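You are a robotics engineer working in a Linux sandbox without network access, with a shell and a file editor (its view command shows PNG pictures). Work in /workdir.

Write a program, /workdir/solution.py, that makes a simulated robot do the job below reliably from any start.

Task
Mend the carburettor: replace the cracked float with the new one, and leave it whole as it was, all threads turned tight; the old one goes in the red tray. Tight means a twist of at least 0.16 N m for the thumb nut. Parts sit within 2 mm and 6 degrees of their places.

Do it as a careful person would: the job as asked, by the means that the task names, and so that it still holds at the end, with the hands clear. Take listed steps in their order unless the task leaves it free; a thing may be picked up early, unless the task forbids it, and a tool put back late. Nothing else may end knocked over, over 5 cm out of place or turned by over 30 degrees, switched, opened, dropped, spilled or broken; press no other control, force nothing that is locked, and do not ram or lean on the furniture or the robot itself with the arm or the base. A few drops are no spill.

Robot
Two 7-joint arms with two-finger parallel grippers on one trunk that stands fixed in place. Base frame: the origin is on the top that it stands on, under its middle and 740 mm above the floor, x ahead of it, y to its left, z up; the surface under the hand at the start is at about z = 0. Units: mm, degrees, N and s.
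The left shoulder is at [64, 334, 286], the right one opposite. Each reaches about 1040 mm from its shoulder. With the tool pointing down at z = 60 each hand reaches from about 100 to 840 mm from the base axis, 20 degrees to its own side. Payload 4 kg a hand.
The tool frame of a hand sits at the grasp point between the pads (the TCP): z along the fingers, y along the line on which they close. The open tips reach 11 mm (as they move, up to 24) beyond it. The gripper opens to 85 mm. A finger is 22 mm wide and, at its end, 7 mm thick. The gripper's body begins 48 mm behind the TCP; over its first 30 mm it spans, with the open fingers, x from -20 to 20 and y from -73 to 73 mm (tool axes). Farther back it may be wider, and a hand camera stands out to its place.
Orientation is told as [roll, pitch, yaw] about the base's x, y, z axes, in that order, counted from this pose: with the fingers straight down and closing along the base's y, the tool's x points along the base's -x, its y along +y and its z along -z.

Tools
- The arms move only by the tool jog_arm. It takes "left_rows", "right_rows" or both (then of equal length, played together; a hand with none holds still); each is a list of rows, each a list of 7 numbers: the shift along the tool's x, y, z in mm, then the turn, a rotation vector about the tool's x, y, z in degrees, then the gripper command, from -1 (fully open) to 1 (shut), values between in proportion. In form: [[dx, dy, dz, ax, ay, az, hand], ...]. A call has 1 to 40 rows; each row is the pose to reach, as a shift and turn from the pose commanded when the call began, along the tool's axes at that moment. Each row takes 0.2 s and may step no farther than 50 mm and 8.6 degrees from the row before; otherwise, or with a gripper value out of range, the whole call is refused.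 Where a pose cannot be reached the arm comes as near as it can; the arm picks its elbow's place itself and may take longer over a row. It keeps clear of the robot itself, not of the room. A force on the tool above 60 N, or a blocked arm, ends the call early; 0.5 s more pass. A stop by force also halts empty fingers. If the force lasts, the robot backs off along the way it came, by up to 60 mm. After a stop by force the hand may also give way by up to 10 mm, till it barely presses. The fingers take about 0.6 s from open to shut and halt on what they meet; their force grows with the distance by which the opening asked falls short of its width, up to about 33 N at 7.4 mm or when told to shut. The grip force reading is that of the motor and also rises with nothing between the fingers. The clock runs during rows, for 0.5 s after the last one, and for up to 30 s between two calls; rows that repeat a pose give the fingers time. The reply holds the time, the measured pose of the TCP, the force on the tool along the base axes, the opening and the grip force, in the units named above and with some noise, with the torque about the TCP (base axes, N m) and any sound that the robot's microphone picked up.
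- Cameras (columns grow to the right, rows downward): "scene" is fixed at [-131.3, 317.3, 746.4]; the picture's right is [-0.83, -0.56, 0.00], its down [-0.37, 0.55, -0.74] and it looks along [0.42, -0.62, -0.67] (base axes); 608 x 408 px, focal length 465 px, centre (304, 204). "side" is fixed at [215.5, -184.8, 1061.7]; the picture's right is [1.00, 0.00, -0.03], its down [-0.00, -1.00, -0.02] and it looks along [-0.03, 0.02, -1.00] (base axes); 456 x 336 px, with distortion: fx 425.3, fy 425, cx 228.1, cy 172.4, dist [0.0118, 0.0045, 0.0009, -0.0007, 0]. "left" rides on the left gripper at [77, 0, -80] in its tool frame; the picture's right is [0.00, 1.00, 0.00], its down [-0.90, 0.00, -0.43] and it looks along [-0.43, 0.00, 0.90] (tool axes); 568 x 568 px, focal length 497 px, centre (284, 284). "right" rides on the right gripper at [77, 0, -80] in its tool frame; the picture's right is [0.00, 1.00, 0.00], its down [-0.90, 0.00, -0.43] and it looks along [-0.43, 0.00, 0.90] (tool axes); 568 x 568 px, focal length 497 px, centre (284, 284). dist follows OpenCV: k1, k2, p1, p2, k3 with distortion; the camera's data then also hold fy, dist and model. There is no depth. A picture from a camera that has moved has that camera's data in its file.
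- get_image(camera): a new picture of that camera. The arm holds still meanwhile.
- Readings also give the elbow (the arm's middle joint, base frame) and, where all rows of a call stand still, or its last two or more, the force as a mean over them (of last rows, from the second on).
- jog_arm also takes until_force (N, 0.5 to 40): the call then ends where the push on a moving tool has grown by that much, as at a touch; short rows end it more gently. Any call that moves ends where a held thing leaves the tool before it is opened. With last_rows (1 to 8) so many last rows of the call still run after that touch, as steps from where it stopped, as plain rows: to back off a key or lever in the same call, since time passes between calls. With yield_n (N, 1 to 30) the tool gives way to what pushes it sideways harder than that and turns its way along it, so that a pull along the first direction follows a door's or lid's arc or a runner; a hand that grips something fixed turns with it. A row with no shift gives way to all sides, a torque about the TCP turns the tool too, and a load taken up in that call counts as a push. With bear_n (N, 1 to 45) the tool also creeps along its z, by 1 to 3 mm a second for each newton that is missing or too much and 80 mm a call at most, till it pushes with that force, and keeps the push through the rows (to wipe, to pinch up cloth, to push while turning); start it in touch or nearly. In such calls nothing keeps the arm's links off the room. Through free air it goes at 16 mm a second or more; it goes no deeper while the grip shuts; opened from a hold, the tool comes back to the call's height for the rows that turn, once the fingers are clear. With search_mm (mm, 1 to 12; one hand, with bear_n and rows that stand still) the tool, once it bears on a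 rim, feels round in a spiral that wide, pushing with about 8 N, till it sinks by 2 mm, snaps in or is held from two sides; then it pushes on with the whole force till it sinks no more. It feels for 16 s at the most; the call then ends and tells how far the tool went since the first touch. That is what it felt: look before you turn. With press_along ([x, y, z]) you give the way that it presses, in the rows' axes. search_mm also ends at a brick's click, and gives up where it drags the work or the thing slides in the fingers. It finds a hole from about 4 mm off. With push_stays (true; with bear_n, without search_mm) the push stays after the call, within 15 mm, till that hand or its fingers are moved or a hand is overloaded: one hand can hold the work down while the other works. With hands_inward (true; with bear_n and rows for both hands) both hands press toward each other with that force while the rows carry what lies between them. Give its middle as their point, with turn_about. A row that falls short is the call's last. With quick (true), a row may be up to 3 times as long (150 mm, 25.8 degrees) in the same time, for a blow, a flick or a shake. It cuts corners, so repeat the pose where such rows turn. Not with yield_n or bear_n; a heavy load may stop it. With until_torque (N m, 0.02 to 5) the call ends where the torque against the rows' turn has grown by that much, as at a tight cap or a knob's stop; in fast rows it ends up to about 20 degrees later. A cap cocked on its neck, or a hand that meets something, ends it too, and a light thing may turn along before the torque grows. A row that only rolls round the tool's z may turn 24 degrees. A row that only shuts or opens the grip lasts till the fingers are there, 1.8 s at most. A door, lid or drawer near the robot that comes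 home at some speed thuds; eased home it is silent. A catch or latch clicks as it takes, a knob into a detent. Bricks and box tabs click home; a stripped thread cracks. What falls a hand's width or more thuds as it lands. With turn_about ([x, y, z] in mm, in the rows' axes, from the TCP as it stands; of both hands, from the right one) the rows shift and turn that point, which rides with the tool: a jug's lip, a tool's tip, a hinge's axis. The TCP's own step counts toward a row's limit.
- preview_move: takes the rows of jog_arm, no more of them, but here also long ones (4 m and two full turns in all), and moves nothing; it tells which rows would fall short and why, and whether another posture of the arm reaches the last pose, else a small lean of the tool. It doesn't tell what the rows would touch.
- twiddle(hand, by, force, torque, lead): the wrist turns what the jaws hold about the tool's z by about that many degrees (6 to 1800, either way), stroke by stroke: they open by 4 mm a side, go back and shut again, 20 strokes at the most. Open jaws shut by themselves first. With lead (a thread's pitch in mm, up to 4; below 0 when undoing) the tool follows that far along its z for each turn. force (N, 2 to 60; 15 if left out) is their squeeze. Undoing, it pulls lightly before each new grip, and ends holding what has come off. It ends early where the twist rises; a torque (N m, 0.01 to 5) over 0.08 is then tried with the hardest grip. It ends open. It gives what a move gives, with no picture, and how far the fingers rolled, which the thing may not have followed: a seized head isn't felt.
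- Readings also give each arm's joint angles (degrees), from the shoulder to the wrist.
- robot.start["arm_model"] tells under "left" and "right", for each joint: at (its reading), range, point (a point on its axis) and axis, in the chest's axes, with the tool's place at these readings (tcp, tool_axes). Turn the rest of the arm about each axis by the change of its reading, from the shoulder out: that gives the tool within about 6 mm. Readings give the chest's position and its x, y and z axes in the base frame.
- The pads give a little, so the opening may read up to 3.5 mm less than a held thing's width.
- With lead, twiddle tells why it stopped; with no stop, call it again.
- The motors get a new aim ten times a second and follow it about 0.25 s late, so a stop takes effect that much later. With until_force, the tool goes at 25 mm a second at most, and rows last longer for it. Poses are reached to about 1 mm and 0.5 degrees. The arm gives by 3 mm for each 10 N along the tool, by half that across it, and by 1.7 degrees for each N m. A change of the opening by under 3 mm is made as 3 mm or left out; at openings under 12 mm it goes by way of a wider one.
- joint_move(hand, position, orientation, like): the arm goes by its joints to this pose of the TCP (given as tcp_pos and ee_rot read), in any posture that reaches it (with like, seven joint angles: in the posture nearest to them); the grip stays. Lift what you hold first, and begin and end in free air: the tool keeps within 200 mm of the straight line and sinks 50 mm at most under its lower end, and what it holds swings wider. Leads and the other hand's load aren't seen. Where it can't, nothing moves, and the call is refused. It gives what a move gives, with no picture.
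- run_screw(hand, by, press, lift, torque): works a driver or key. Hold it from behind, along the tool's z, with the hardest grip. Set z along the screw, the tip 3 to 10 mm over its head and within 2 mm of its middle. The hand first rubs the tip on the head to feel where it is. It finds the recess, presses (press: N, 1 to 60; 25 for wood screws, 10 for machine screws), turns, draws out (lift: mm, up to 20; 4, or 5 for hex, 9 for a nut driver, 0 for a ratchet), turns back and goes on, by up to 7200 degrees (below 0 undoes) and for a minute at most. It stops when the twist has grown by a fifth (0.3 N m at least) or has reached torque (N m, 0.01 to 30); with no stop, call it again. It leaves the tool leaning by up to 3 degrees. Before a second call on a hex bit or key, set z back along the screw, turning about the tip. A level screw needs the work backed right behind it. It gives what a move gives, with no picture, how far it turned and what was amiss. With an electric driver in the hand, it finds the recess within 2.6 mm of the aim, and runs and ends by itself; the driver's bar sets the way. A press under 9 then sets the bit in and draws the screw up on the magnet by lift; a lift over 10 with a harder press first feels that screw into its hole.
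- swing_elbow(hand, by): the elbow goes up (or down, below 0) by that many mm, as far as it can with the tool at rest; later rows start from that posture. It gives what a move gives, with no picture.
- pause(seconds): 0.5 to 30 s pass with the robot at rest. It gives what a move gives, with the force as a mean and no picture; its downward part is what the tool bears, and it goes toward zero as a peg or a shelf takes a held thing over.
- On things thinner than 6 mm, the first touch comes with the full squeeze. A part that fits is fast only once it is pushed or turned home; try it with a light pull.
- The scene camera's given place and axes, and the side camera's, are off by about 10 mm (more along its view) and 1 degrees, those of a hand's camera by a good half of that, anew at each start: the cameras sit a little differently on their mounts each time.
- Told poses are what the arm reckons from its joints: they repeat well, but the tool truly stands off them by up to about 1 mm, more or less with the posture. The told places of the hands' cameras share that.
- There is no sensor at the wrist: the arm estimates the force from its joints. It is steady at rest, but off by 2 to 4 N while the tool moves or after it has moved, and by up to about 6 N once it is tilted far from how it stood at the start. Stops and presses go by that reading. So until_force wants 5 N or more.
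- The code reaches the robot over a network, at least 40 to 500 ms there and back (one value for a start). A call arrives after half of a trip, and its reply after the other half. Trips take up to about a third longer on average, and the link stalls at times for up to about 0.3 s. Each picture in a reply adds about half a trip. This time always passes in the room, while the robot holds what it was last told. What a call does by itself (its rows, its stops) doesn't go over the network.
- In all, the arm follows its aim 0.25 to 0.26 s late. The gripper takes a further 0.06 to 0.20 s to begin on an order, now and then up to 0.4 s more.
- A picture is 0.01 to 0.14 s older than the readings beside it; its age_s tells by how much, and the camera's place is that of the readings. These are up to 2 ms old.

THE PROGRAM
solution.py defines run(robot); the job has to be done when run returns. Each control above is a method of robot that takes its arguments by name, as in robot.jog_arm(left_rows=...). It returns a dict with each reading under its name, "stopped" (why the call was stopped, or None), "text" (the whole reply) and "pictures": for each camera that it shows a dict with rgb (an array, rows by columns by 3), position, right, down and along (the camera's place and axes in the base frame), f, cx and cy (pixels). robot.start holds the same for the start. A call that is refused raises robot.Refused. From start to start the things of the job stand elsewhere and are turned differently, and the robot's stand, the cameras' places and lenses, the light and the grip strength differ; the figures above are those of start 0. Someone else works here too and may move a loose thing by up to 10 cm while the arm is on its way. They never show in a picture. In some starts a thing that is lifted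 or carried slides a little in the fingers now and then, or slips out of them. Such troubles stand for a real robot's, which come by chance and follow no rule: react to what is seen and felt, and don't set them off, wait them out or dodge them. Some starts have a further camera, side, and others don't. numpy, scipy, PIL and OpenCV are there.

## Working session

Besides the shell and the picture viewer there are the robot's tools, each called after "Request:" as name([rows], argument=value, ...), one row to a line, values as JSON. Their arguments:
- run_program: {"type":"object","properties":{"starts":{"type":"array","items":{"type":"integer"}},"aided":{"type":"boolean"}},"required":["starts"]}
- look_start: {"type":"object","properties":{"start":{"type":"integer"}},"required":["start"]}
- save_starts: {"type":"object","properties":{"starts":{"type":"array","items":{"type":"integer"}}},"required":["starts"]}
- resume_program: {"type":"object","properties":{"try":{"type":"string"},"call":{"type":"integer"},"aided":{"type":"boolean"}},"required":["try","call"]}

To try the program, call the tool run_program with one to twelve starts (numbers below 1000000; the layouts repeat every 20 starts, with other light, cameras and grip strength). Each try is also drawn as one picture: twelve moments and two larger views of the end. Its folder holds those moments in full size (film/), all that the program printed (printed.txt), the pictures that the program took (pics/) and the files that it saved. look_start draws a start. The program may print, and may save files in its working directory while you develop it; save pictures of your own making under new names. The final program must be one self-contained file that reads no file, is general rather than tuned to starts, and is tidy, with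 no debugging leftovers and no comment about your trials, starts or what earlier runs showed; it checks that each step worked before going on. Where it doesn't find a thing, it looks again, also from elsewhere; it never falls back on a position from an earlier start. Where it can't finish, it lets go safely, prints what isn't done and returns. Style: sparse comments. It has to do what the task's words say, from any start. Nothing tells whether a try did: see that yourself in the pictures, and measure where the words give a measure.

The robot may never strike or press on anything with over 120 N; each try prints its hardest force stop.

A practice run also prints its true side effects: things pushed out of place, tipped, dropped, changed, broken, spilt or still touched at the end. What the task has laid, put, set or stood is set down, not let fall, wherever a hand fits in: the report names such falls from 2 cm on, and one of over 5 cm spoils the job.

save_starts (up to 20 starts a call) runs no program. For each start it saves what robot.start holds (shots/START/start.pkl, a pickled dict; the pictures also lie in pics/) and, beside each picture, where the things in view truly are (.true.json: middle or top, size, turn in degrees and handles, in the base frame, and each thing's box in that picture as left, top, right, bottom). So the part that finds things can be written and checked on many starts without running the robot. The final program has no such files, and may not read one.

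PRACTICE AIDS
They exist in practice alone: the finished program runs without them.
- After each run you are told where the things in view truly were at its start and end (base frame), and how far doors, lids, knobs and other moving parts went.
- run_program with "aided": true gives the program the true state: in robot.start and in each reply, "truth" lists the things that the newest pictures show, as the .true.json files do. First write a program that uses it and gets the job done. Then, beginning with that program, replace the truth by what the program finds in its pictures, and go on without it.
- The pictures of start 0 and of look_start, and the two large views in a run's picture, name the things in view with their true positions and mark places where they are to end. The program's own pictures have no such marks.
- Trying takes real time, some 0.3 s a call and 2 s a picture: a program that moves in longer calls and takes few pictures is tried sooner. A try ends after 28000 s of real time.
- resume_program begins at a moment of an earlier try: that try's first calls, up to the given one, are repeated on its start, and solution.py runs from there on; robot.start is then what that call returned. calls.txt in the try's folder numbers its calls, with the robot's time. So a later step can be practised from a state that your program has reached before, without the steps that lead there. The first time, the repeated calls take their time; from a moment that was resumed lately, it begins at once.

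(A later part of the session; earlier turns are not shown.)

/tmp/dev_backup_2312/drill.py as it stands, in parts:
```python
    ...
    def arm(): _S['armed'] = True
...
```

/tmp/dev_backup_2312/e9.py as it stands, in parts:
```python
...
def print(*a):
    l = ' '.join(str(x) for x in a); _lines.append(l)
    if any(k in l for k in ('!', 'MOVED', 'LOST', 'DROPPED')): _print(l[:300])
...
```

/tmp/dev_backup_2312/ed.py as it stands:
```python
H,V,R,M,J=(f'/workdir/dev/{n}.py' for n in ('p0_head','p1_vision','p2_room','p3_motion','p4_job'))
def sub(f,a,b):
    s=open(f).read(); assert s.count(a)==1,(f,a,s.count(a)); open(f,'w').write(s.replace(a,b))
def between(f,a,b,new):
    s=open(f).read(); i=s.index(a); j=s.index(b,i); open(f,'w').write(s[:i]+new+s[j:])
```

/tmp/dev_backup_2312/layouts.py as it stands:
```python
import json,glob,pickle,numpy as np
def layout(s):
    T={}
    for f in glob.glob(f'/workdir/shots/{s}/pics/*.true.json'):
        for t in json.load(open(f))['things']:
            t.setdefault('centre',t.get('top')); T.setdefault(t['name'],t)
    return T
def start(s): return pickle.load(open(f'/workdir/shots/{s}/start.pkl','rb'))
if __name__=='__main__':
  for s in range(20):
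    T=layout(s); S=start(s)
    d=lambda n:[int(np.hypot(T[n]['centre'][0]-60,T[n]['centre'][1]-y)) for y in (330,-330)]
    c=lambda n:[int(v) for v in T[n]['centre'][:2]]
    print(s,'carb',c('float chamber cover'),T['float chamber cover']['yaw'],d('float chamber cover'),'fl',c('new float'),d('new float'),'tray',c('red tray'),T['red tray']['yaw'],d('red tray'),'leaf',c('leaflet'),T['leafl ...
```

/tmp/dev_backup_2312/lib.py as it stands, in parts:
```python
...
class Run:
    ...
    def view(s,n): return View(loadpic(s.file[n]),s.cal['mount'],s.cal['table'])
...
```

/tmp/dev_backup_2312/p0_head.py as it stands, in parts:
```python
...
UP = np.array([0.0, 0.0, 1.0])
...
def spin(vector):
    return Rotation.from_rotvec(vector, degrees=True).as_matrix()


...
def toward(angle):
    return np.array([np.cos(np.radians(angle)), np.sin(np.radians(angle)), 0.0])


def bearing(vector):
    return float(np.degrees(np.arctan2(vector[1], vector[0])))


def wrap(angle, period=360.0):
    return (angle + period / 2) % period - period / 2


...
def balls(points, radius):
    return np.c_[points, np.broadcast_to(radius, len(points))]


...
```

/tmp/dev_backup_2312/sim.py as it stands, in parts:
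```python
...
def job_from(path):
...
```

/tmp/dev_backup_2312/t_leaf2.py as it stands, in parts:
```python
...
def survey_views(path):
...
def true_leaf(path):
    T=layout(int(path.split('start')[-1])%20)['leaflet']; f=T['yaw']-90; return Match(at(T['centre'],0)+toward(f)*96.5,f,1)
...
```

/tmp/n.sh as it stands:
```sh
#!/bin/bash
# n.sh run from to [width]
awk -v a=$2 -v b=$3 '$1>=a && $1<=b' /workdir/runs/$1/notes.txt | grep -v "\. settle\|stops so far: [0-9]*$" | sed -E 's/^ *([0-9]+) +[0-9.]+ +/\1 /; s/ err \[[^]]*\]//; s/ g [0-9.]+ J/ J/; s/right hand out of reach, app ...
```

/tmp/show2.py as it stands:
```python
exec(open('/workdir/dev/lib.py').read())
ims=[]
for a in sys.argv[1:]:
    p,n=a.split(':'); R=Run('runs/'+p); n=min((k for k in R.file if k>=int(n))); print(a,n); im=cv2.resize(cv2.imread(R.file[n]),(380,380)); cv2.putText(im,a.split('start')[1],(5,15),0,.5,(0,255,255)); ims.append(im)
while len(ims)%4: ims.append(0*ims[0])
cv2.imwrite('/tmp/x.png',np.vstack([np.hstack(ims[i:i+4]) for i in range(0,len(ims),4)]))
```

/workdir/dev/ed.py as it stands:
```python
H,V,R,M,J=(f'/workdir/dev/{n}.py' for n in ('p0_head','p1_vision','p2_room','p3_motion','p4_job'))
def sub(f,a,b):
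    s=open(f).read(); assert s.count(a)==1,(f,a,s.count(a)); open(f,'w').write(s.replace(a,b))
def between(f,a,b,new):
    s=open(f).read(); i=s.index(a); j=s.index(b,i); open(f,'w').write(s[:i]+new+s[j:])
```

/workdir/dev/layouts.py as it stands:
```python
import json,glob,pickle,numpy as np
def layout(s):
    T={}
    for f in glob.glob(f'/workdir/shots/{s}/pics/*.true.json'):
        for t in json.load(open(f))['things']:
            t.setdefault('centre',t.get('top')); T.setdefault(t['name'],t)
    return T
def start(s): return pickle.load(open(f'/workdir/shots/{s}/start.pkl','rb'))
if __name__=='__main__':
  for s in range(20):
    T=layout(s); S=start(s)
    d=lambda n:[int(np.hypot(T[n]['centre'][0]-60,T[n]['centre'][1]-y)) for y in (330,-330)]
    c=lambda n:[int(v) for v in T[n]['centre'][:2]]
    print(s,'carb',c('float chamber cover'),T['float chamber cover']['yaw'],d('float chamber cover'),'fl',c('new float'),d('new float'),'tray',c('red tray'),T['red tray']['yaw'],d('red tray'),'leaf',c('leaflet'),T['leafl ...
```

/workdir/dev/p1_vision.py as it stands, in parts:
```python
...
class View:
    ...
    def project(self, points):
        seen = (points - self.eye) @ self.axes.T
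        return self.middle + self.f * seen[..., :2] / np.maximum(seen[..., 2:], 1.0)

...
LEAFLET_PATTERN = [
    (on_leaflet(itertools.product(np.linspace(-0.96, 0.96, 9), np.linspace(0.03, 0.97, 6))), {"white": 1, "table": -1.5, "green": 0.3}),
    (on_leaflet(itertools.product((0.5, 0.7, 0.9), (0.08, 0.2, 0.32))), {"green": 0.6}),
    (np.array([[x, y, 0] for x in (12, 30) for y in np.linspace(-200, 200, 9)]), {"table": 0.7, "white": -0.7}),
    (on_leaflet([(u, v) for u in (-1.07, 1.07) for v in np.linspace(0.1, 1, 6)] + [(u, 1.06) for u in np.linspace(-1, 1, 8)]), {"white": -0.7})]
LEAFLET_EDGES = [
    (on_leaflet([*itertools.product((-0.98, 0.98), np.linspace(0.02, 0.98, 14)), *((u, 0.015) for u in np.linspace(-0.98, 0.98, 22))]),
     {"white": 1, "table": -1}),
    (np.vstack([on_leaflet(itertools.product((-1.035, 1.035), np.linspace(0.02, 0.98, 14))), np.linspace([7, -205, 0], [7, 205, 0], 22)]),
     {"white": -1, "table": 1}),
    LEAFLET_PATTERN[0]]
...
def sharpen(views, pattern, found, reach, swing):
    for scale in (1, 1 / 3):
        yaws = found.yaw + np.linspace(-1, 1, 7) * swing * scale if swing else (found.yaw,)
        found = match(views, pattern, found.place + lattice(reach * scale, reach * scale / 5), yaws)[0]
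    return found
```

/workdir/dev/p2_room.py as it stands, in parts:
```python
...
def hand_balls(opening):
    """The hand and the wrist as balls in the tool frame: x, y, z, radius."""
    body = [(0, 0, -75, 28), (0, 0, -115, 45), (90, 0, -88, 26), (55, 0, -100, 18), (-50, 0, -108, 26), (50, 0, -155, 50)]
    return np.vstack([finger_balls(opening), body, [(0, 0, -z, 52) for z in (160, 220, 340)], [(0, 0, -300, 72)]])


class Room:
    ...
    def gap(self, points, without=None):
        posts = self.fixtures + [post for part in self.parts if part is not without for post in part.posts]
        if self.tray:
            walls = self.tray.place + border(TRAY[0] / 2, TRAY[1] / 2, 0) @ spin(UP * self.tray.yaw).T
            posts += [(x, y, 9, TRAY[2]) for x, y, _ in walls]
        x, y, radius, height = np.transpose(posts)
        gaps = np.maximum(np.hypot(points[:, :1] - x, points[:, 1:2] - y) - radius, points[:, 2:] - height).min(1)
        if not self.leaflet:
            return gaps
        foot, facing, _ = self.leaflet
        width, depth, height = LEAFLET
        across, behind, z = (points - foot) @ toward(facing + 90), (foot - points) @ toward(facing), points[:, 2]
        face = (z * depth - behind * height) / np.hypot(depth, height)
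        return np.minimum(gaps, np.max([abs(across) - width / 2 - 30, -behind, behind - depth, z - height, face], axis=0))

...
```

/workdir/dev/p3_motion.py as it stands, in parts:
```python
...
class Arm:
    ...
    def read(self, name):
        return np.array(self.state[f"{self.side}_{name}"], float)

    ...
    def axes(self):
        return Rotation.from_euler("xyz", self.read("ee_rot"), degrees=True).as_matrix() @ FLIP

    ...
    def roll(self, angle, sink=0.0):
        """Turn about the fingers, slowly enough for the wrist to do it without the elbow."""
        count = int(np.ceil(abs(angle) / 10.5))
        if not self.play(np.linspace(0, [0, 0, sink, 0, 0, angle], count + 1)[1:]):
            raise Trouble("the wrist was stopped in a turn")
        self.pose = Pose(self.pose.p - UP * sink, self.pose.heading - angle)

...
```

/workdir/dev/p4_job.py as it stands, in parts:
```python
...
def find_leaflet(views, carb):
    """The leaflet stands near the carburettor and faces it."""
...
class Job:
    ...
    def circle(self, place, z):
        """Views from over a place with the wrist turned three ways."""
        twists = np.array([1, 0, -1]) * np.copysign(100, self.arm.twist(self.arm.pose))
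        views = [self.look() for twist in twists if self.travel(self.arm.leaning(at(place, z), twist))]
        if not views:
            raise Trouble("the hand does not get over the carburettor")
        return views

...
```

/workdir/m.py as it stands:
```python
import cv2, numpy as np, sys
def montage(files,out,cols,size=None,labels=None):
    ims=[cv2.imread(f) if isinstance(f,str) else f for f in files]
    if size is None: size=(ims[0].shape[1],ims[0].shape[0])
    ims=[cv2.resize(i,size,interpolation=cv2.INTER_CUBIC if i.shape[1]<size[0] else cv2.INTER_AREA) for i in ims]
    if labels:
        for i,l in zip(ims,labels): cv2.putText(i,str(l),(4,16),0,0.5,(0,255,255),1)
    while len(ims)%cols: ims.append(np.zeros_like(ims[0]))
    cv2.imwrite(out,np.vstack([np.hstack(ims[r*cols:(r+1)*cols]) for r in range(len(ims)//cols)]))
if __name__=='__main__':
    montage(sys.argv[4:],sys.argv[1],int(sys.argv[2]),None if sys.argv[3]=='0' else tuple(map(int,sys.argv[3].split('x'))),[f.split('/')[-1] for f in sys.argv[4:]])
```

```bash
cd /workdir && /tmp/n.sh 024_start80 135 300 130 | grep -E "INJECT|recognise|find" | head -14; /tmp/n.sh 024_start80 570 600 230 | head -40
```

```text
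216 INJECT drop second nut [327.7, -78.0, 182.5] /bring/lay_aside/travel
219 > find second nut [327.7 -78.1 182.5]
225 . recognise [233.2 65.4 0. ] F[244.7 73.2 14.5] t47 s0.17
232 . recognise [233. 64.8 0. ] F[235.1 58.3 11.2] t90 s0.10
247 . recognise [278.5 -129.5 0. ] F[284.5 -128.3 14.5] t47 s-0.53
300 x find second nut [327.7 -78.1 182.5] Trouble('the second nut is not to be found')
570 . travel P[539.2 -84.1 309.6] h27 l0 p0 -> True at [539.8 -84.1 310.2] tw 0 w 39.9 F [0.5 1. -0.2] J [36 33 18 62 -10 87 7]
574 . travel P[534.1 233.3 330.4] h50 l25 p25 -> True at [533.8 233.5 332.6] tw 0 w 39.9 F [0. 1.4 0.4] J [56 44 16 42 -14 70 6]
577 . travel P[522.6 63. 153. ] h-29 l52 p52 -> True at [523. 63.1 153.7] tw -69 w 39.9 F [-1.4 -1.2 -1.7] J [87 58 45 80 20 51 -101]
579 . recognise [619.8 10.5 0. ] F[612.9 20.6 13.5] t90 s0.31
580 ! jog_arm row 37 (row 37: the arm would meet the other arm; short by 3.0 mm and 1.0 degrees)
581 ! jog_arm row 2 (row 2: joint 4 at its end (1 is at the shoulder); short by 9.0 mm and 0.0 degrees)
581 . straighten [-110. -110. -110.] -> None at [473.2 375.9 360.9] tw -11 w 39.9 F [-1.6 1.2 -0.2] J [60 62 12 1 -12 85 -11]
582 ! jog_arm row 4 (row 4: the arm would meet the other arm; short by 11.0 mm and 3.0 degrees)
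583 . straighten [-110. -110. -110.] -> None at [470. 385.5 368.5] tw -9 w 39.9 F [1. 0.6 -1. ] J [62 50 11 29 -11 63 -5]
583 . travel P[446.1 439.2 108.9] h63 l45 p45 -> False at [470. 385.5 368.5] tw -9 w 39.9 F [1. 0.6 -1. ] J [62 50 11 29 -11 63 -5]
583 . travel P[482.8 431.9 108.9] h93 l45 p45 -> False at [470. 385.5 368.5] tw -9 w 39.9 F [1. 0.6 -1. ] J [62 50 11 29 -11 63 -5]
584 . travel P[485.4 368.7 128.1] h-87 l35 p-35 -> True at [486.4 368.9 128.2] tw -145 w 39.9 F [-1.7 1.3 -0.9] J [54 64 13 43 -44 53 -117]
586 . recognise [478. 504. 0.] F[471.2 498.7 14.9] t51 s0.19
586 . travel P[519.7 410.5 88.7] h-89 l42 p-42 -> False at [486.2 368.9 128.2] tw -145 w 39.9 F [-1.9 1.5 -0.6] J [54 64 13 43 -44 53 -117]
587 . travel P[484. 440.4 108.9] h61 l45 p45 -> True at [485.1 440.2 108.9] tw 0 w 39.9 F [-0.8 1.1 -0.6] J [63 64 6 52 -10 18 6]
589 . recognise [518.2 504. 0. ] F[526.9 507.3 13.5] t90 s0.16
590 . travel P[521.9 441.7 108.9] h59 l45 p45 -> True at [523.4 441.8 108.9] tw 0 w 39.9 F [-2.1 2.2 -0.6] J [61 68 7 44 -10 23 5]
592 . recognise [558.5 504. 0. ] F[570.1 511.7 10.3] t20 s0.21
594 ! jog_arm row 5 (row 5: the arm would meet the other arm; short by 22.0 mm and 0.0 degrees)
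595 ! jog_arm row 1 (row 1: the arm would meet the other arm; short by 29.0 mm and 0.0 degrees)
595 . straighten [-110. -110. -110.] -> None at [522.2 442.3 253.2] tw -0 w 39.9 F [-1.4 0.7 -0.2] J [47 65 -50 37 61 44 -23]
596 ! jog_arm row 1 (row 1: the arm would meet the other arm; short by 28.0 mm and 0.0 degrees)
597 ! jog_arm row 1 (row 1: the arm would meet the other arm; short by 29.0 mm and 0.0 degrees)
597 . straighten [-110. -110. -110.] -> None at [522.2 442.3 253.2] tw -0 w 39.9 F [-1.7 0.5 -0.4] J [47 65 -50 37 61 44 -23]
597 . travel P[540. 25.2 309.6] h131 l0 p0 -> False at [522.2 442.3 253.2] tw -0 w 39.9 F [-1.7 0.5 -0.4] J [47 65 -50 37 61 44 -23]
598 ! jog_arm row 1 (row 1: the arm would meet the other arm; short by 28.0 mm and 0.0 degrees)
599 ! jog_arm row 1 (row 1: the arm would meet the other arm; short by 29.0 mm and 0.0 degrees)
599 . straighten [-110. -110. -110.] -> None at [522.2 442.4 253.2] tw -0 w 39.9 F [-1.7 0.6 -0.3] J [47 65 -50 37 61 44 -23]
600 ! jog_arm row 1 (row 1: the arm would meet the other arm; short by 28.0 mm and 0.0 degrees)
```

```bash
cd /workdir && cat > /tmp/t2.py <<'EOF'
exec(open('/workdir/dev/lib.py').read())
import re,collections
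for p in sorted(glob.glob('runs/024_*')):
    R=Run(p); last=None; out=[]
    for e in R.D['log']:
        for t in e['out'].get('truth') or []:
            if t['name']=='leaflet' and 'centre' in t:
                c=np.array(t['centre'])
                if last is not None and np.linalg.norm(c-last)>1.5: out.append((e['n'],e['tag'][-25:],c-last))
                if last is None or np.linalg.norm(c-last)>1.5: last=c
    b=R.cal['bare']; s=R.D['start']
    print(p[-2:],out,'bare x',b[:,0].max(),'y',b[:,1].min(),b[:,1].max(),'starts',np.round(s['left_tcp_pos'][:2]),np.round(s['right_tcp_pos'][:2]))
W=collections.defaultdict(list)
for p in glob.glob('runs/02[1-4]_*/notes.txt'):
    for m in re.finditer(r'shut kind -> True.*? w ([\d.]+)',open(p).read()):
        w=float(m[1]); W[int(w//8)].append(w)
for k,v in sorted(W.items()): print(len(v),np.percentile(v,[0,1,50,99,100]))
EOF
python /tmp/t2.py; grep -h "INJECT" runs/024_start7[57]/notes.txt | cut -c1-90; python /tmp/show2.py 024_start82:567 024_start82:571 024_start82:574 024_start73:385
```

```text
72 [] bare x 770.0 y -690.0 345.0 starts [460.   8.] [ 412. -450.]
73 [(503, 'ing/lay_in_tray/find_tray', array([2., 9., 0.]))] bare x 1010.0 y -360.0 480.0 starts [333. 175.] [ 434. -152.]
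74 [] bare x 1085.0 y -405.0 420.0 starts [433. 154.] [ 438. -142.]
75 [(615, '/bring/find/travel', array([1., 5., 0.]))] bare x 740.0 y -765.0 315.0 starts [460.   5.] [ 436. -622.]
76 [] bare x 740.0 y -660.0 300.0 starts [456.  61.] [ 388. -247.]
77 [(252, 'inject', array([4., 1., 0.]))] bare x 725.0 y -720.0 495.0 starts [543.  -3.] [ 421. -344.]
78 [] bare x 830.0 y -750.0 435.0 starts [543. -25.] [ 435. -451.]
79 [] bare x 1190.0 y -375.0 510.0 starts [341. 160.] [ 481. -253.]
80 [(417, '/bring/take/find/travel', array([  0., -16.,   0.])), (467, '/bring/take/find/travel', array([-10., -17.,   0.])), (468, '/bring/take/find/travel', array([-26.,  15.,   0.])), (471, '/bring/take/find/travel', array([ -5., -18.,   0.])), (474, '/bring/take/find/travel', array([26., 17.,  0.])), (477, '/bring/take/find/travel', array([  8., -43.,   0.])), (540, '/bring/take/find/travel', array([7., 0., 0.]))] bare x 770.0 y -750.0 330.0 starts [456. -59.] [ 420. -466.]
81 [] bare x 785.0 y -750.0 465.0 starts [460.  -4.] [ 429. -457.]
82 [] bare x 770.0 y -675.0 390.0 starts [370.  71.] [ 349. -300.]
84 [] bare x 980.0 y -375.0 480.0 starts [417. 196.] [ 474. -266.]
1303 [22.  22.3 22.8 22.9 22.9]
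151 [26.6 26.6 26.8 26.9 27. ]
187 [43.5  43.5  43.9  44.11 46.4 ]
162 [55.4 55.4 55.6 55.8 55.8]
2 [56.   56.01 56.6  57.19 57.2 ]
6 [67.2 67.2 67.2 67.3 67.3]
 109  253.1     INJECT drop first nut [260.4, -29.9, 181.9] /bring/lay_aside/travel
 234  516.3     INJECT drop cover [154.3, -46.3, 193.7] /bring/lay_aside/travel
 272  583.8     INJECT drop baffle ring [280.1, -140.0, 174.5] /bring/lay_aside/travel
 318  679.1     INJECT drop cracked float [270.5, -149.2, 176.6] /bring/lay_in_tray/travel
 368  768.4     INJECT drop new float [270.7, -148.6, 115.3] /bring/fit
 424  853.0     INJECT drop baffle ring [270.7, -148.9, 178.2] /bring/fit/travel
 918 2100.2     INJECT drop cover [197.7, -52.5, 84.4] /bring/lay_aside/travel
 109  232.7     INJECT drop first nut [281.3, -57.8, 181.9] /bring/lay_aside/travel
 211  444.9     INJECT drop second nut [324.8, -70.0, 182.3] /bring/lay_aside/travel
 251  528.5     INJECT drop cover [292.6, -112.8, 192.9] /bring/lay_aside/travel
 289  602.8     INJECT drop baffle ring [341.3, 24.8, 169.6] /bring/lay_aside/travel
 328  666.4     INJECT drop cracked float [270.4, -99.2, 122.0] /bring/take
 477  911.2     INJECT drop first nut [409.1, -97.7, 78.8] /bring/lay_aside/travel
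 534 1014.6     INJECT drop baffle ring [185.4, 1.0, 69.3] /bring/lay_aside/travel
 570 1067.7     INJECT drop baffle ring [185.0, -0.0, 68.6] /bring/lay_aside/travel
 632 1168.2     INJECT drop second nut [388.5, -7.9, 68.5] /bring/lay_aside/travel
024_start82:567 568
024_start82:571 571
024_start82:574 574
024_start73:385 385
```

View /tmp/x.png

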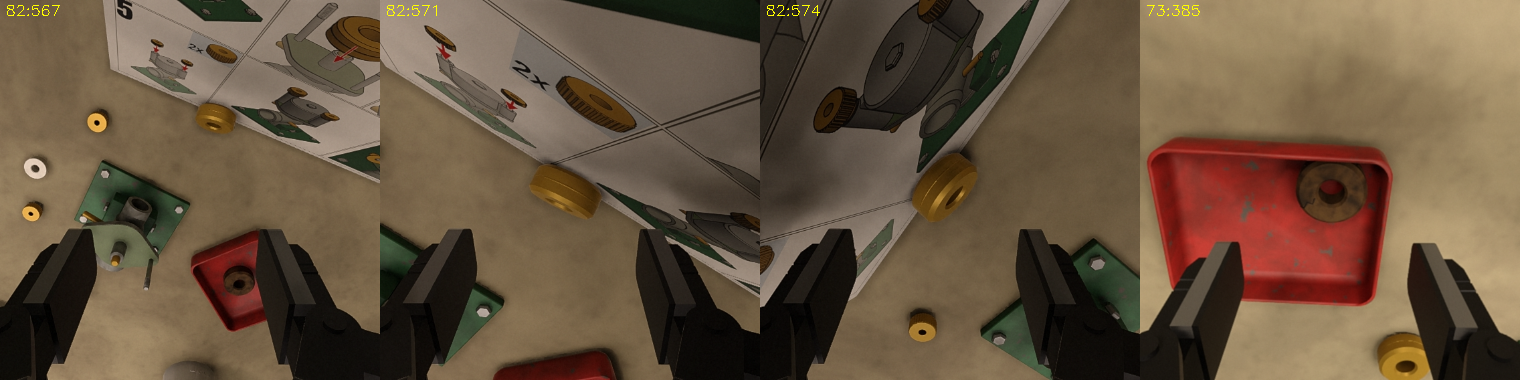

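```bash
cd /workdir && /tmp/n.sh 024_start80 410 420 200 | grep travel;  /tmp/n.sh 024_start80 462 478 200 | grep travel; /tmp/n.sh 024_start75 608 618 200 | grep travel; grep chart runs/024_start80/notes.txt runs/024_start75/notes.txt | cut -c1-330
```

```text
411 . travel P[450. 83.9 124.4] h105 l0 p0 -> True at [450.3 84.3 125.6] tw 58 w 39.9 F [-0.1 0.3 -1. ] J [36 46 -22 74 18 63 46]
414 . travel P[557.4 241.3 127.5] h49 l15 p15 -> True at [557. 241.3 128.7] tw 0 w 39.9 F [0.6 1.4 0. ] J [46 61 -9 40 9 63 -4]
417 . travel P[572.5 125.3 124.4] h71 l0 p0 -> True at [572.7 125. 126.2] tw 29 w 39.9 F [0.2 1.2 0.2] J [38 63 -12 35 11 82 26]
420 . travel P[513.9 101.6 124.4] h102 l0 p0 -> True at [514. 101.6 126.2] tw 59 w 39.9 F [-0.8 0.8 0.6] J [36 54 -18 58 16 70 50]
464 . travel P[546.6 108.3 88.7] h139 l42 p-42 -> True at [547.2 107.8 89.6] tw 97 w 39.9 F [-0.9 -0.7 -0.5] J [64 65 11 52 33 74 68]
468 . travel P[553.3 101. 99.3] h-41 l52 p52 -> True at [553.3 101.1 100.9] tw -82 w 39.9 F [-1.1 -1. -0.4] J [80 75 52 52 2 71 -98]
471 . travel P[450.5 80.8 124.4] h90 l0 p0 -> True at [451. 80.4 125.5] tw 44 w 39.9 F [-0.6 1.4 -0.1] J [44 44 -3 75 2 60 42]
474 . travel P[527. 129.4 124.4] h103 l0 p0 -> True at [527.3 129. 125.6] tw 59 w 39.9 F [-0.3 0.9 0. ] J [42 57 -6 49 5 75 56]
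477 . travel P[484.8 54.3 124.4] h176 l0 p0 -> True at [483.8 54.6 127.1] tw 134 w 39.9 F [-0.6 2.6 3.4] J [31 47 -23 73 18 64 121]
609 . travel P[501.3 -282.1 309.3] h6 l0 p0 -> True at [501.1 -282.2 308.8] tw -0 w 40.1 F [-0.1 -1. -0.2] J [-18 23 -36 82 14 80 -12]
612 . travel P[585.3 -473.9 124.1] h-59 l0 p0 -> True at [584.6 -473.3 122.9] tw -44 w 40.1 F [0.4 -0.7 0.6] J [-24 43 -16 80 12 59 -53]
616 . travel P[241.7 -113.9 124.1] h151 l0 p0 -> True at [240.5 -113.3 124.2] tw 101 w 40.1 F [0.6 -0.3 -0.1] J [0 31 -68 130 41 46 55]
runs/024_start80/notes.txt:  31   62.5 . chart M[ 320.3 -150.6    0. ] y90 s12.00 [5] -> None mount [-1.6  3.5 18.4  0.3  0.4 -0.1] carb [ 320.3 -150.6    0. ] shift [39.2  9.6  0. ] leaflet M[ 425.6 -172.1    0. ] y177 s0.59 bare 1645 right tray M[ 216.4 -396.6    0. ] y57 s0.98 new [257.6  74.1  18. ]
runs/024_start75/notes.txt:  31   72.6 . chart M[ 270.5 -149.6    0. ] y90 s12.00 [5] -> None mount [ 2.1  2.1  3.7  0.   0.1 -0.5] carb [ 270.5 -149.6    0. ] shift [21.6 -0.8  0. ] leaflet M[ 469.  -152.8    0. ] y176 s0.65 bare 1544 right tray M[ 366.8 -366.3    0. ] y102 s0.96 new [326.5  95.   18. ]
```

```bash
cd /workdir && cat > /tmp/t3.py <<'EOF'
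exec(open('/workdir/dev/lib.py').read())
from layouts import layout
R=Run('runs/024_start75')
print([(e['n'],t['centre'][1]) for e in R.D['log'] if 560<e['n']<620 for t in e['out'].get('truth') or [] if t['name']=='leaflet' and 'centre' in t][-8:])
for p in sorted(glob.glob('runs/02[34]_*')):
    R=Run(p); n=int(p.split('start')[-1])
    t=[t for t in R.D['start']['truth'] if t['name']=='leaflet'][0]; foot,yaw,s=R.cal['leaflet']
    mid=foot-toward(yaw)*96.5; d=np.array(t['centre'])-mid
    print(n,f"al {d@toward(yaw):.0f} side {d@toward(yaw+90):.0f} yaw {wrap(t['yaw']-90-yaw):.0f} s{s:.2f}",end=' | ')
R=Run('runs/024_start80'); ims=[]
for n in [k for k in R.file if k<=31][-5:]:
    try: v=R.view(n)
    except Exception: continue
    im=cv2.imread(R.file[n]); foot,yaw,s=R.cal['leaflet']
    for pts,_ in LEAFLET_EDGES[:2]:
        for q in v.project(foot+pts@spin(UP*yaw).T): cv2.circle(im,tuple(np.clip(q,-999,999).astype(int)),2,(255,0,255),-1)
    ims.append(cv2.resize(im,(380,380)))
cv2.imwrite('/tmp/x.png',np.hstack(ims[:4]))
EOF
python /tmp/t3.py;  /tmp/n.sh 024_start80 20 31 150
```

```text
[(612, -157.0), (613, -157.0), (614, -157.0), (615, -152.0), (616, -152.0), (617, -152.0), (618, -152.0), (619, -152.0)]
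60 al 0 side -6 yaw 1 s0.96 | 61 al -1 side 5 yaw -0 s0.76 | 62 al -1 side -4 yaw 0 s0.76 | 63 al -4 side -2 yaw 0 s0.90 | 64 al -0 side 1 yaw 1 s0.82 | 65 al 1 side 41 yaw -1 s0.51 | 66 al -0 side 5 yaw -1 s0.62 | 67 al -0 side -5 yaw -1 s0.70 | 68 al -2 side -0 yaw -0 s0.58 | 69 al 0 side 5 yaw -0 s1.01 | 70 al -2 side -3 yaw 1 s0.69 | 71 al 2 side 3 yaw 0 s0.82 | 72 al -2 side -1 yaw 0 s0.78 | 73 al 1 side 3 yaw 0 s0.74 | 74 al -3 side -2 yaw 0 s0.68 | 75 al -2 side -2 yaw 1 s0.65 | 76 al -1 side 3 yaw 0 s0.64 | 77 al -1 side 56 yaw 0 s0.44 | 78 al 1 side 12 yaw -1 s0.68 | 79 al -1 side 3 yaw -1 s1.03 | 80 al -2 side -54 yaw 1 s0.59 | 81 al -1 side -4 yaw -0 s0.68 | 82 al -2 side 2 yaw 0 s0.72 | 84 al -1 side 2 yaw 1 s0.78 | 20 . travel P[327.3 -146.7 205. ] h-66 l0 p0 -> True at [326.8 -146.3 205.9] tw -100 w 85.0 F [0.1 1. -0.4] J [35 9 0 117 0 54 -100]
22 < calibrate M[327.3 -146.7 0. ] y88 s2.18 [3] -> M[320.3 -150.6 0. ] y90 s12.00 
24 . travel P[539. -375. 309.6] h-17 l0 p0 -> True at [539. -373.9 310.2] tw -12 w 85.0 F [1. 1.3 -1.1] J [-1 24 7 76 -3 81 -9]
28 . travel P[330.9 101.3 309.6] h167 l0 p0 -> True at [329.9 101.3 311.4] tw 109 w 85.0 F [1.2 1.7 -0.9] J [37 33 -40 68 21 86 94]
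31 . chart M[320.3 -150.6 0. ] y90 s12.00 [5] -> None mount [-1.6 3.5 18.4 0.3 0.4 -0.1] carb [320.3 -150.6 0. ] shift [39.2 9.6 0. ] leaflet M[425.6 
31 > bring first nut f
31 > take first nut
```

View /tmp/x.png

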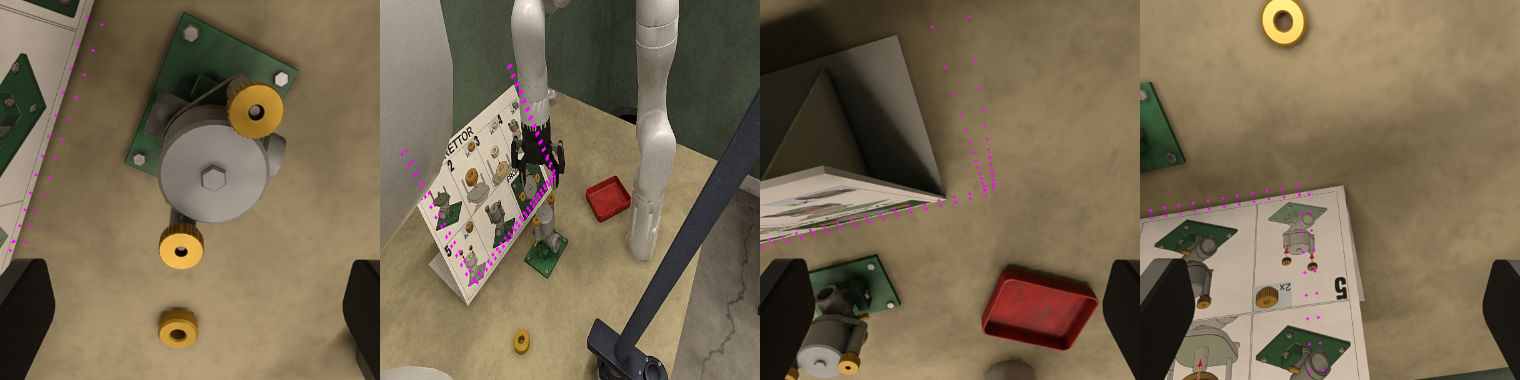

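```bash
cd /workdir && cat > /tmp/t4.py <<'EOF'
exec(open('/workdir/dev/sim.py').read())
J=job_from('runs/024_start75'); R=Run('runs/024_start75'); L=R.D['log']; arm=J.arm
arm.state=L[612]['out'] if 'right_tcp_pos' in L[612]['out'] else L[611]['out']; p,ax=arm.p,arm.axes
e=L[614]; print(e['n'],e['tag'],len(e['kw']['right_rows']))
hand=hand_balls(40)
for r in e['kw']['right_rows'][::3]:
    q=p+ax@r[:3]; A=ax@spin(r[3:6]); b=balls(q+hand[:,:3]@A.T,hand[:,3]); g=J.room.gap(b[:,:3])-b[:,3]; k=g.argmin()
    print(q,round(bearing(A[:,0])),round(g[k]),hand[k],b[k,:3])
print(e['out']['right_tcp_pos'],e['out']['right_elbow'],L[612]['out'].get('right_elbow'))
EOF
python /tmp/t4.py; cat dev/t_leaf2.py
```

```text
615 /bring/find/travel 31
[ 584.25 -473.69  153.1 ] -59 23 [   0.    0. -160.   52.] [ 584.54 -474.17  313.1 ]
[ 584.42 -473.96  243.1 ] -59 27 [ -5. -48. -62.  15.] [ 623.15 -445.2   305.12]
[ 581.12 -454.67  243.16] -53 22 [ -5. -28. -14.  10.] [ 600.47 -433.84  257.19]
[ 568.51 -398.35  243.35] -34 21 [  5. -24.  16.   7.] [ 586.15 -381.31  227.37]
[ 549.49 -346.36  243.54] -16 40 [ 90.   0. -88.  26.] [ 636.26 -371.1   331.31]
[ 525.93 -298.34  243.73] 3 43 [ 90.   0. -88.  26.] [ 615.98 -294.24  331.58]
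[ 497.48 -255.81  243.91] 21 75 [ 90.   0. -88.  26.] [ 581.46 -223.31  331.86]
[ 465.77 -218.01  244.08] 40 110 [ 5. 24. 16.  7.] [ 484.98 -233.16  228.  ]
[ 430.87 -186.42  244.24] 58 105 [ -5. -24.  16.   7.] [ 407.77 -178.09  228.3 ]
[ 394.12 -159.97  244.38] 77 85 [ -5. -24.  16.   7.] [ 369.58 -159.41  228.43]
[ 355.94 -140.02  244.51] 96 84 [ -5. -24.  16.   7.] [ 332.52 -147.29  228.53]
[355.8, -139.6, 243.5] [204.1, -387.1, 677.2] [317.0, -453.2, 596.1]
exec(open('/workdir/dev/sim.py').read())
def survey_views(path):
    R=Run(path); n=int(path.split('start')[-1]); L=R.D['log']; c=R.cal; F=Fake(n); F.start={**F.start,**R.D['start']}; F.start['pictures']=start(n%20)['pictures']
    def scene(pic,state):
        v=View(pic); v.eye=v.eye+c['shift']
        for side in ('left','right'):
            a=Arm(F,side); a.state=state; v.blank(a.links())
        return v
    first=scene(loadpic(f'{path}/pics/000_scene.png'),R.D['start']); hand=[]; scenes=[]; state=R.D['start']
    for e in L:
        if e['call']!='get_image': state=e['out']; continue
        if e['tag'].startswith('/bring'): break
        pic=loadpic(R.file[e['n']])
        if e['kw']['camera']=='scene': scenes.append(scene(pic,state))
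        elif e['kw']['camera']==c['side']: hand.append(View(pic,c['mount']))
    return R,first,hand,scenes
def true_leaf(path):
    T=layout(int(path.split('start')[-1])%20)['leaflet']; f=T['yaw']-90; return Match(at(T['centre'],0)+toward(f)*96.5,f,1)
if __name__=='__main__' and len(sys.argv)>1:
    rows=[]
    for path in sys.argv[1:]:
        R,first,hand,scenes=survey_views(path); ims=[]
        for v in [first,scenes[0],*hand[:3]]:
            im=np.clip(v.rgb[...,::-1],0,255).astype(np.uint8).copy(); im[v.labels==2]=(im[v.labels==2]*.5+(127,60,0)); 
            for m,col in ((true_leaf(path),(0,255,0)),(Match(*R.cal['leaflet']),(0,0,255))):
                P=m.place+on_leaflet([(-1,0),(1,0),(1,1),(-1,1)])@spin(UP*m.yaw).T
                P=np.vstack([np.linspace(a,b,30) for a,b in zip(P,np.roll(P,1,0))]); P=P[(P-v.eye)@v.axes[2]>30]
                for q in v.project(P): cv2.circle(im,tuple(np.clip(q,-999,2000).astype(int)),3,col,-1)
            ims.append(cv2.resize(im,(int(im.shape[1]*250/im.shape[0]),250)))
        row=np.hstack(ims); rows.append(cv2.resize(row,(1500,250)))
    cv2.imwrite('/tmp/x.png',np.vstack(rows))
```

```bash
cd /workdir && cat > /tmp/t5.py <<'EOF'
exec(open('/workdir/dev/t_leaf2.py').read().split("if __name__")[0])
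ims=[]
for path,ns in (('runs/024_start80',(26,30)),('runs/024_start72',(246,))):
  R=Run(path); m=true_leaf(path)
  for n in ns:
    n=min(k for k in R.file if k>=n); v=R.view(n); im=cv2.imread(R.file[n])
    for d,col in ((193,(255,0,255)),(130,(0,255,0)),(97,(0,255,255)),(60,(255,0,0))):
        P=np.array([[0,-210,0],[0,210,0],[-d,210,265],[-d,-210,265]]); P=m.place+P@spin(UP*m.yaw).T
        P=np.vstack([np.linspace(a,b,40) for a,b in zip(P,np.roll(P,1,0))]); P=P[(P-v.eye)@v.axes[2]>30]
        for q in v.project(P): cv2.circle(im,tuple(np.clip(q,-999,2000).astype(int)),2,col,-1)
    P=m.place+np.array([[-193,210,0],[-193,-210,0]])@spin(UP*m.yaw).T
    for q in v.project(P): cv2.circle(im,tuple(np.clip(q,-999,2000).astype(int)),5,(0,0,255),-1)
    ims.append(cv2.resize(im,(500,500)))
cv2.imwrite('/tmp/x.png',np.hstack(ims)); print(layout(0)['leaflet'])
EOF
python /tmp/t5.py
```

```text
{'name': 'leaflet', 'centre': [526.0, -123.0, 133.0], 'size': [420.0, 193.0, 265.0], 'yaw': -92.0, 'tilt': 0, 'foot_top_z': [0.0, 265.0], 'box': [324, 37, 443, 265]}
```

View /tmp/x.png

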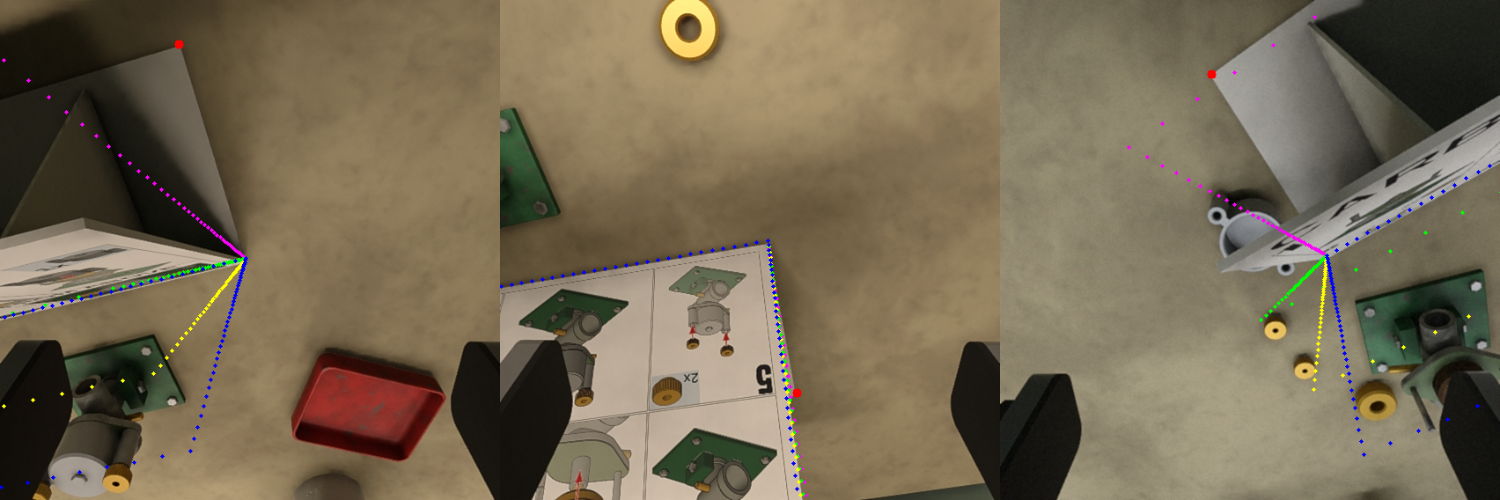

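```bash
cd /workdir && cat > /tmp/t6.py <<'EOF'
exec(open('/workdir/dev/t_leaf2.py').read().split("if __name__")[0])
for path,n,px in (('runs/024_start80',26,(83,221)),('runs/024_start72',246,(222,270))):
    R=Run(path); m=true_leaf(path); v=R.view(min(k for k in R.file if k>=n)); px=np.array(px)*568/500
    ray=np.r_[(px-v.middle)/v.f,1]@v.axes; P=v.eye+ray*(265-v.eye[2])/ray[2]
    print((P-m.place)@spin(UP*m.yaw))
EOF
python /tmp/t6.py; grep -n "LEAFLET" dev/p*.py | cut -c1-150
```

```text
[-151.77  210.57  265.  ]
[-150.97 -210.25  265.  ]
dev/p1_vision.py:287:LEAFLET = (420.0, 193.0, 265.0)
dev/p1_vision.py:293:    width, depth, height = LEAFLET
dev/p1_vision.py:310:LEAFLET_PATTERN = [
dev/p1_vision.py:315:LEAFLET_EDGES = [
dev/p1_vision.py:320:    LEAFLET_PATTERN[0]]
dev/p2_room.py:94:        width, depth, height = LEAFLET
dev/p4_job.py:16:        found += match(views, LEAFLET_PATTERN, places[facing], (yaw,))
dev/p4_job.py:17:    return sharpen(views, LEAFLET_PATTERN, max(found, key=lambda m: m.score), 30, 9)
dev/p4_job.py:190:        view = self.look_at(self.room.station(place, self.arm.shoulder), 430, lambda q: 0 if q.p[2] > LEAFLET[2] + 30 else -np.inf)
dev/p4_job.py:245:        ends = (self.overlook(foot + toward(facing + side) * LEAFLET[0] / 2) for side in (90, -90))
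dev/p4_job.py:247:        self.room.leaflet = sharpen(views, LEAFLET_EDGES, sharpen(views, LEAFLET_EDGES, self.room.leaflet, 70, 12), 15, 3)
```

```bash
cd /workdir && cat > /tmp/e2.py <<'EOF'
exec(open('/workdir/dev/ed.py').read())
sub(V,'LEAFLET = (420.0, 193.0, 265.0)','LEAFLET, LEAFLET_STAND = (420.0, 152.0, 265.0), 195.0')
sub(R,'-behind, behind - depth, z - height','-behind, behind - LEAFLET_STAND, z - height')
EOF
python /tmp/e2.py; cat > /tmp/t7.py <<'EOF'
exec(open('/workdir/dev/t_leaf2.py').read().split("if __name__")[0])
out=[]
for path in sorted(glob.glob('runs/02[234]_*'))[int(sys.argv[1])::2]:
    try: R,first,hand,scenes=survey_views(path)
    except Exception as e: print(path,e); continue
    T=true_leaf(path); carb=R.cal['carb'][0]
    a=find_leaflet([*hand[:3],first,scenes[0]],carb)
    views=hand[-8:-5]+hand[-2:] if len(hand)>=8 else hand[:3]
    b=sharpen(views, LEAFLET_EDGES, sharpen(views, LEAFLET_EDGES, a, 70, 12), 15, 3)
    c=sharpen(views, LEAFLET_EDGES, sharpen(views, LEAFLET_PATTERN, a, 40, 9), 15, 3)
    f=lambda m:f"{(m.place-T.place)@toward(T.yaw):.0f},{(m.place-T.place)@toward(T.yaw+90):.0f},{wrap(m.yaw-T.yaw):.0f} s{m.score:.2f}"
    print(path[-2:],len(hand),f(a),'|',f(b),'|',f(c))
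EOF
(python /tmp/t7.py 0 > /tmp/o0 & python /tmp/t7.py 1 > /tmp/o1; wait); cat /tmp/o0 /tmp/o1 | sort
```

```text
40 6 -8,-10,-1 s1.06 | -2,-9,0 s0.83 | -1,-0,0 s0.96
41 6 -4,15,2 s1.06 | 1,4,0 s0.64 | 1,4,-0 s0.64
43 6 -6,6,2 s0.98 | -3,1,-0 s1.03 | -3,-50,0 s0.80
44 6 -5,-7,-2 s1.12 | -2,-8,-1 s0.81 | -2,-7,-1 s0.81
49 6 -7,-7,-1 s1.05 | -1,-5,0 s0.74 | -1,-5,-0 s0.73
51 6 2,1,0 s1.04 | -3,-2,-1 s0.56 | -3,-2,-1 s0.56
57 6 -10,2,0 s0.93 | 2,2,0 s0.56 | 1,2,-0 s0.56
60 8 -0,-4,0 s1.17 | -1,0,-1 s1.13 | -2,-0,-1 s1.13
61 8 -7,3,-2 s0.90 | -0,-0,0 s0.95 | -0,-1,0 s0.96
62 8 -5,-4,1 s1.00 | 1,1,0 s0.95 | 1,1,0 s0.95
63 8 -4,-27,2 s0.93 | 2,4,0 s1.06 | 2,5,0 s1.07
64 8 -5,-4,-1 s0.93 | -2,-2,-1 s0.92 | -1,-1,-1 s0.92
65 8 -3,-4,1 s1.04 | -1,-2,1 s0.81 | -1,-5,0 s0.82
66 8 -2,1,-1 s0.78 | -1,-1,1 s0.70 | -1,-1,1 s0.70
67 8 -6,6,0 s1.03 | -0,3,1 s0.92 | -0,3,1 s0.92
68 8 -5,-8,-1 s0.71 | 1,0,-0 s0.81 | 1,0,-0 s0.79
69 8 -7,-4,0 s1.08 | -1,-4,0 s1.17 | -2,-4,0 s1.17
70 8 -7,-4,-2 s1.01 | 1,-4,-1 s1.00 | 1,-3,-1 s1.00
71 8 -6,-3,0 s1.05 | -3,-1,-0 s0.98 | -3,-2,-1 s0.98
72 8 -3,-36,0 s0.93 | 1,-1,0 s1.01 | 1,-1,0 s1.01
73 8 -2,-10,-2 s1.03 | -2,-2,0 s0.83 | -2,-2,-0 s0.83
74 8 1,-2,-1 s0.72 | 1,1,0 s0.77 | 0,1,-0 s0.77
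75 8 -4,6,3 s0.95 | 1,-4,-1 s0.78 | 1,-4,-1 s0.78
76 8 -2,-9,-2 s1.02 | 1,-3,-0 s0.88 | 0,-4,-1 s0.87
77 8 -7,-3,-2 s0.93 | 0,-1,-0 s0.75 | 0,-0,-0 s0.77
78 8 -5,-3,-1 s0.93 | -1,-1,0 s0.83 | -0,-0,0 s0.83
79 8 -3,0,2 s1.25 | -0,-3,1 s1.16 | 0,-3,1 s1.15
80 8 -8,4,1 s0.80 | 1,-3,-1 s1.00 | 1,-2,-1 s1.02
81 8 -3,-3,-2 s1.03 | 0,-1,0 s0.89 | 1,-1,0 s0.90
82 8 -4,-7,1 s0.96 | 1,1,0 s0.94 | 1,0,0 s0.94
84 8 -1,41,-1 s0.85 | -1,-3,-0 s0.88 | -1,-4,-1 s0.89
t6 6 -2,13,2 s0.99 | 2,3,-1 s0.63 | 2,2,-1 s0.63
```

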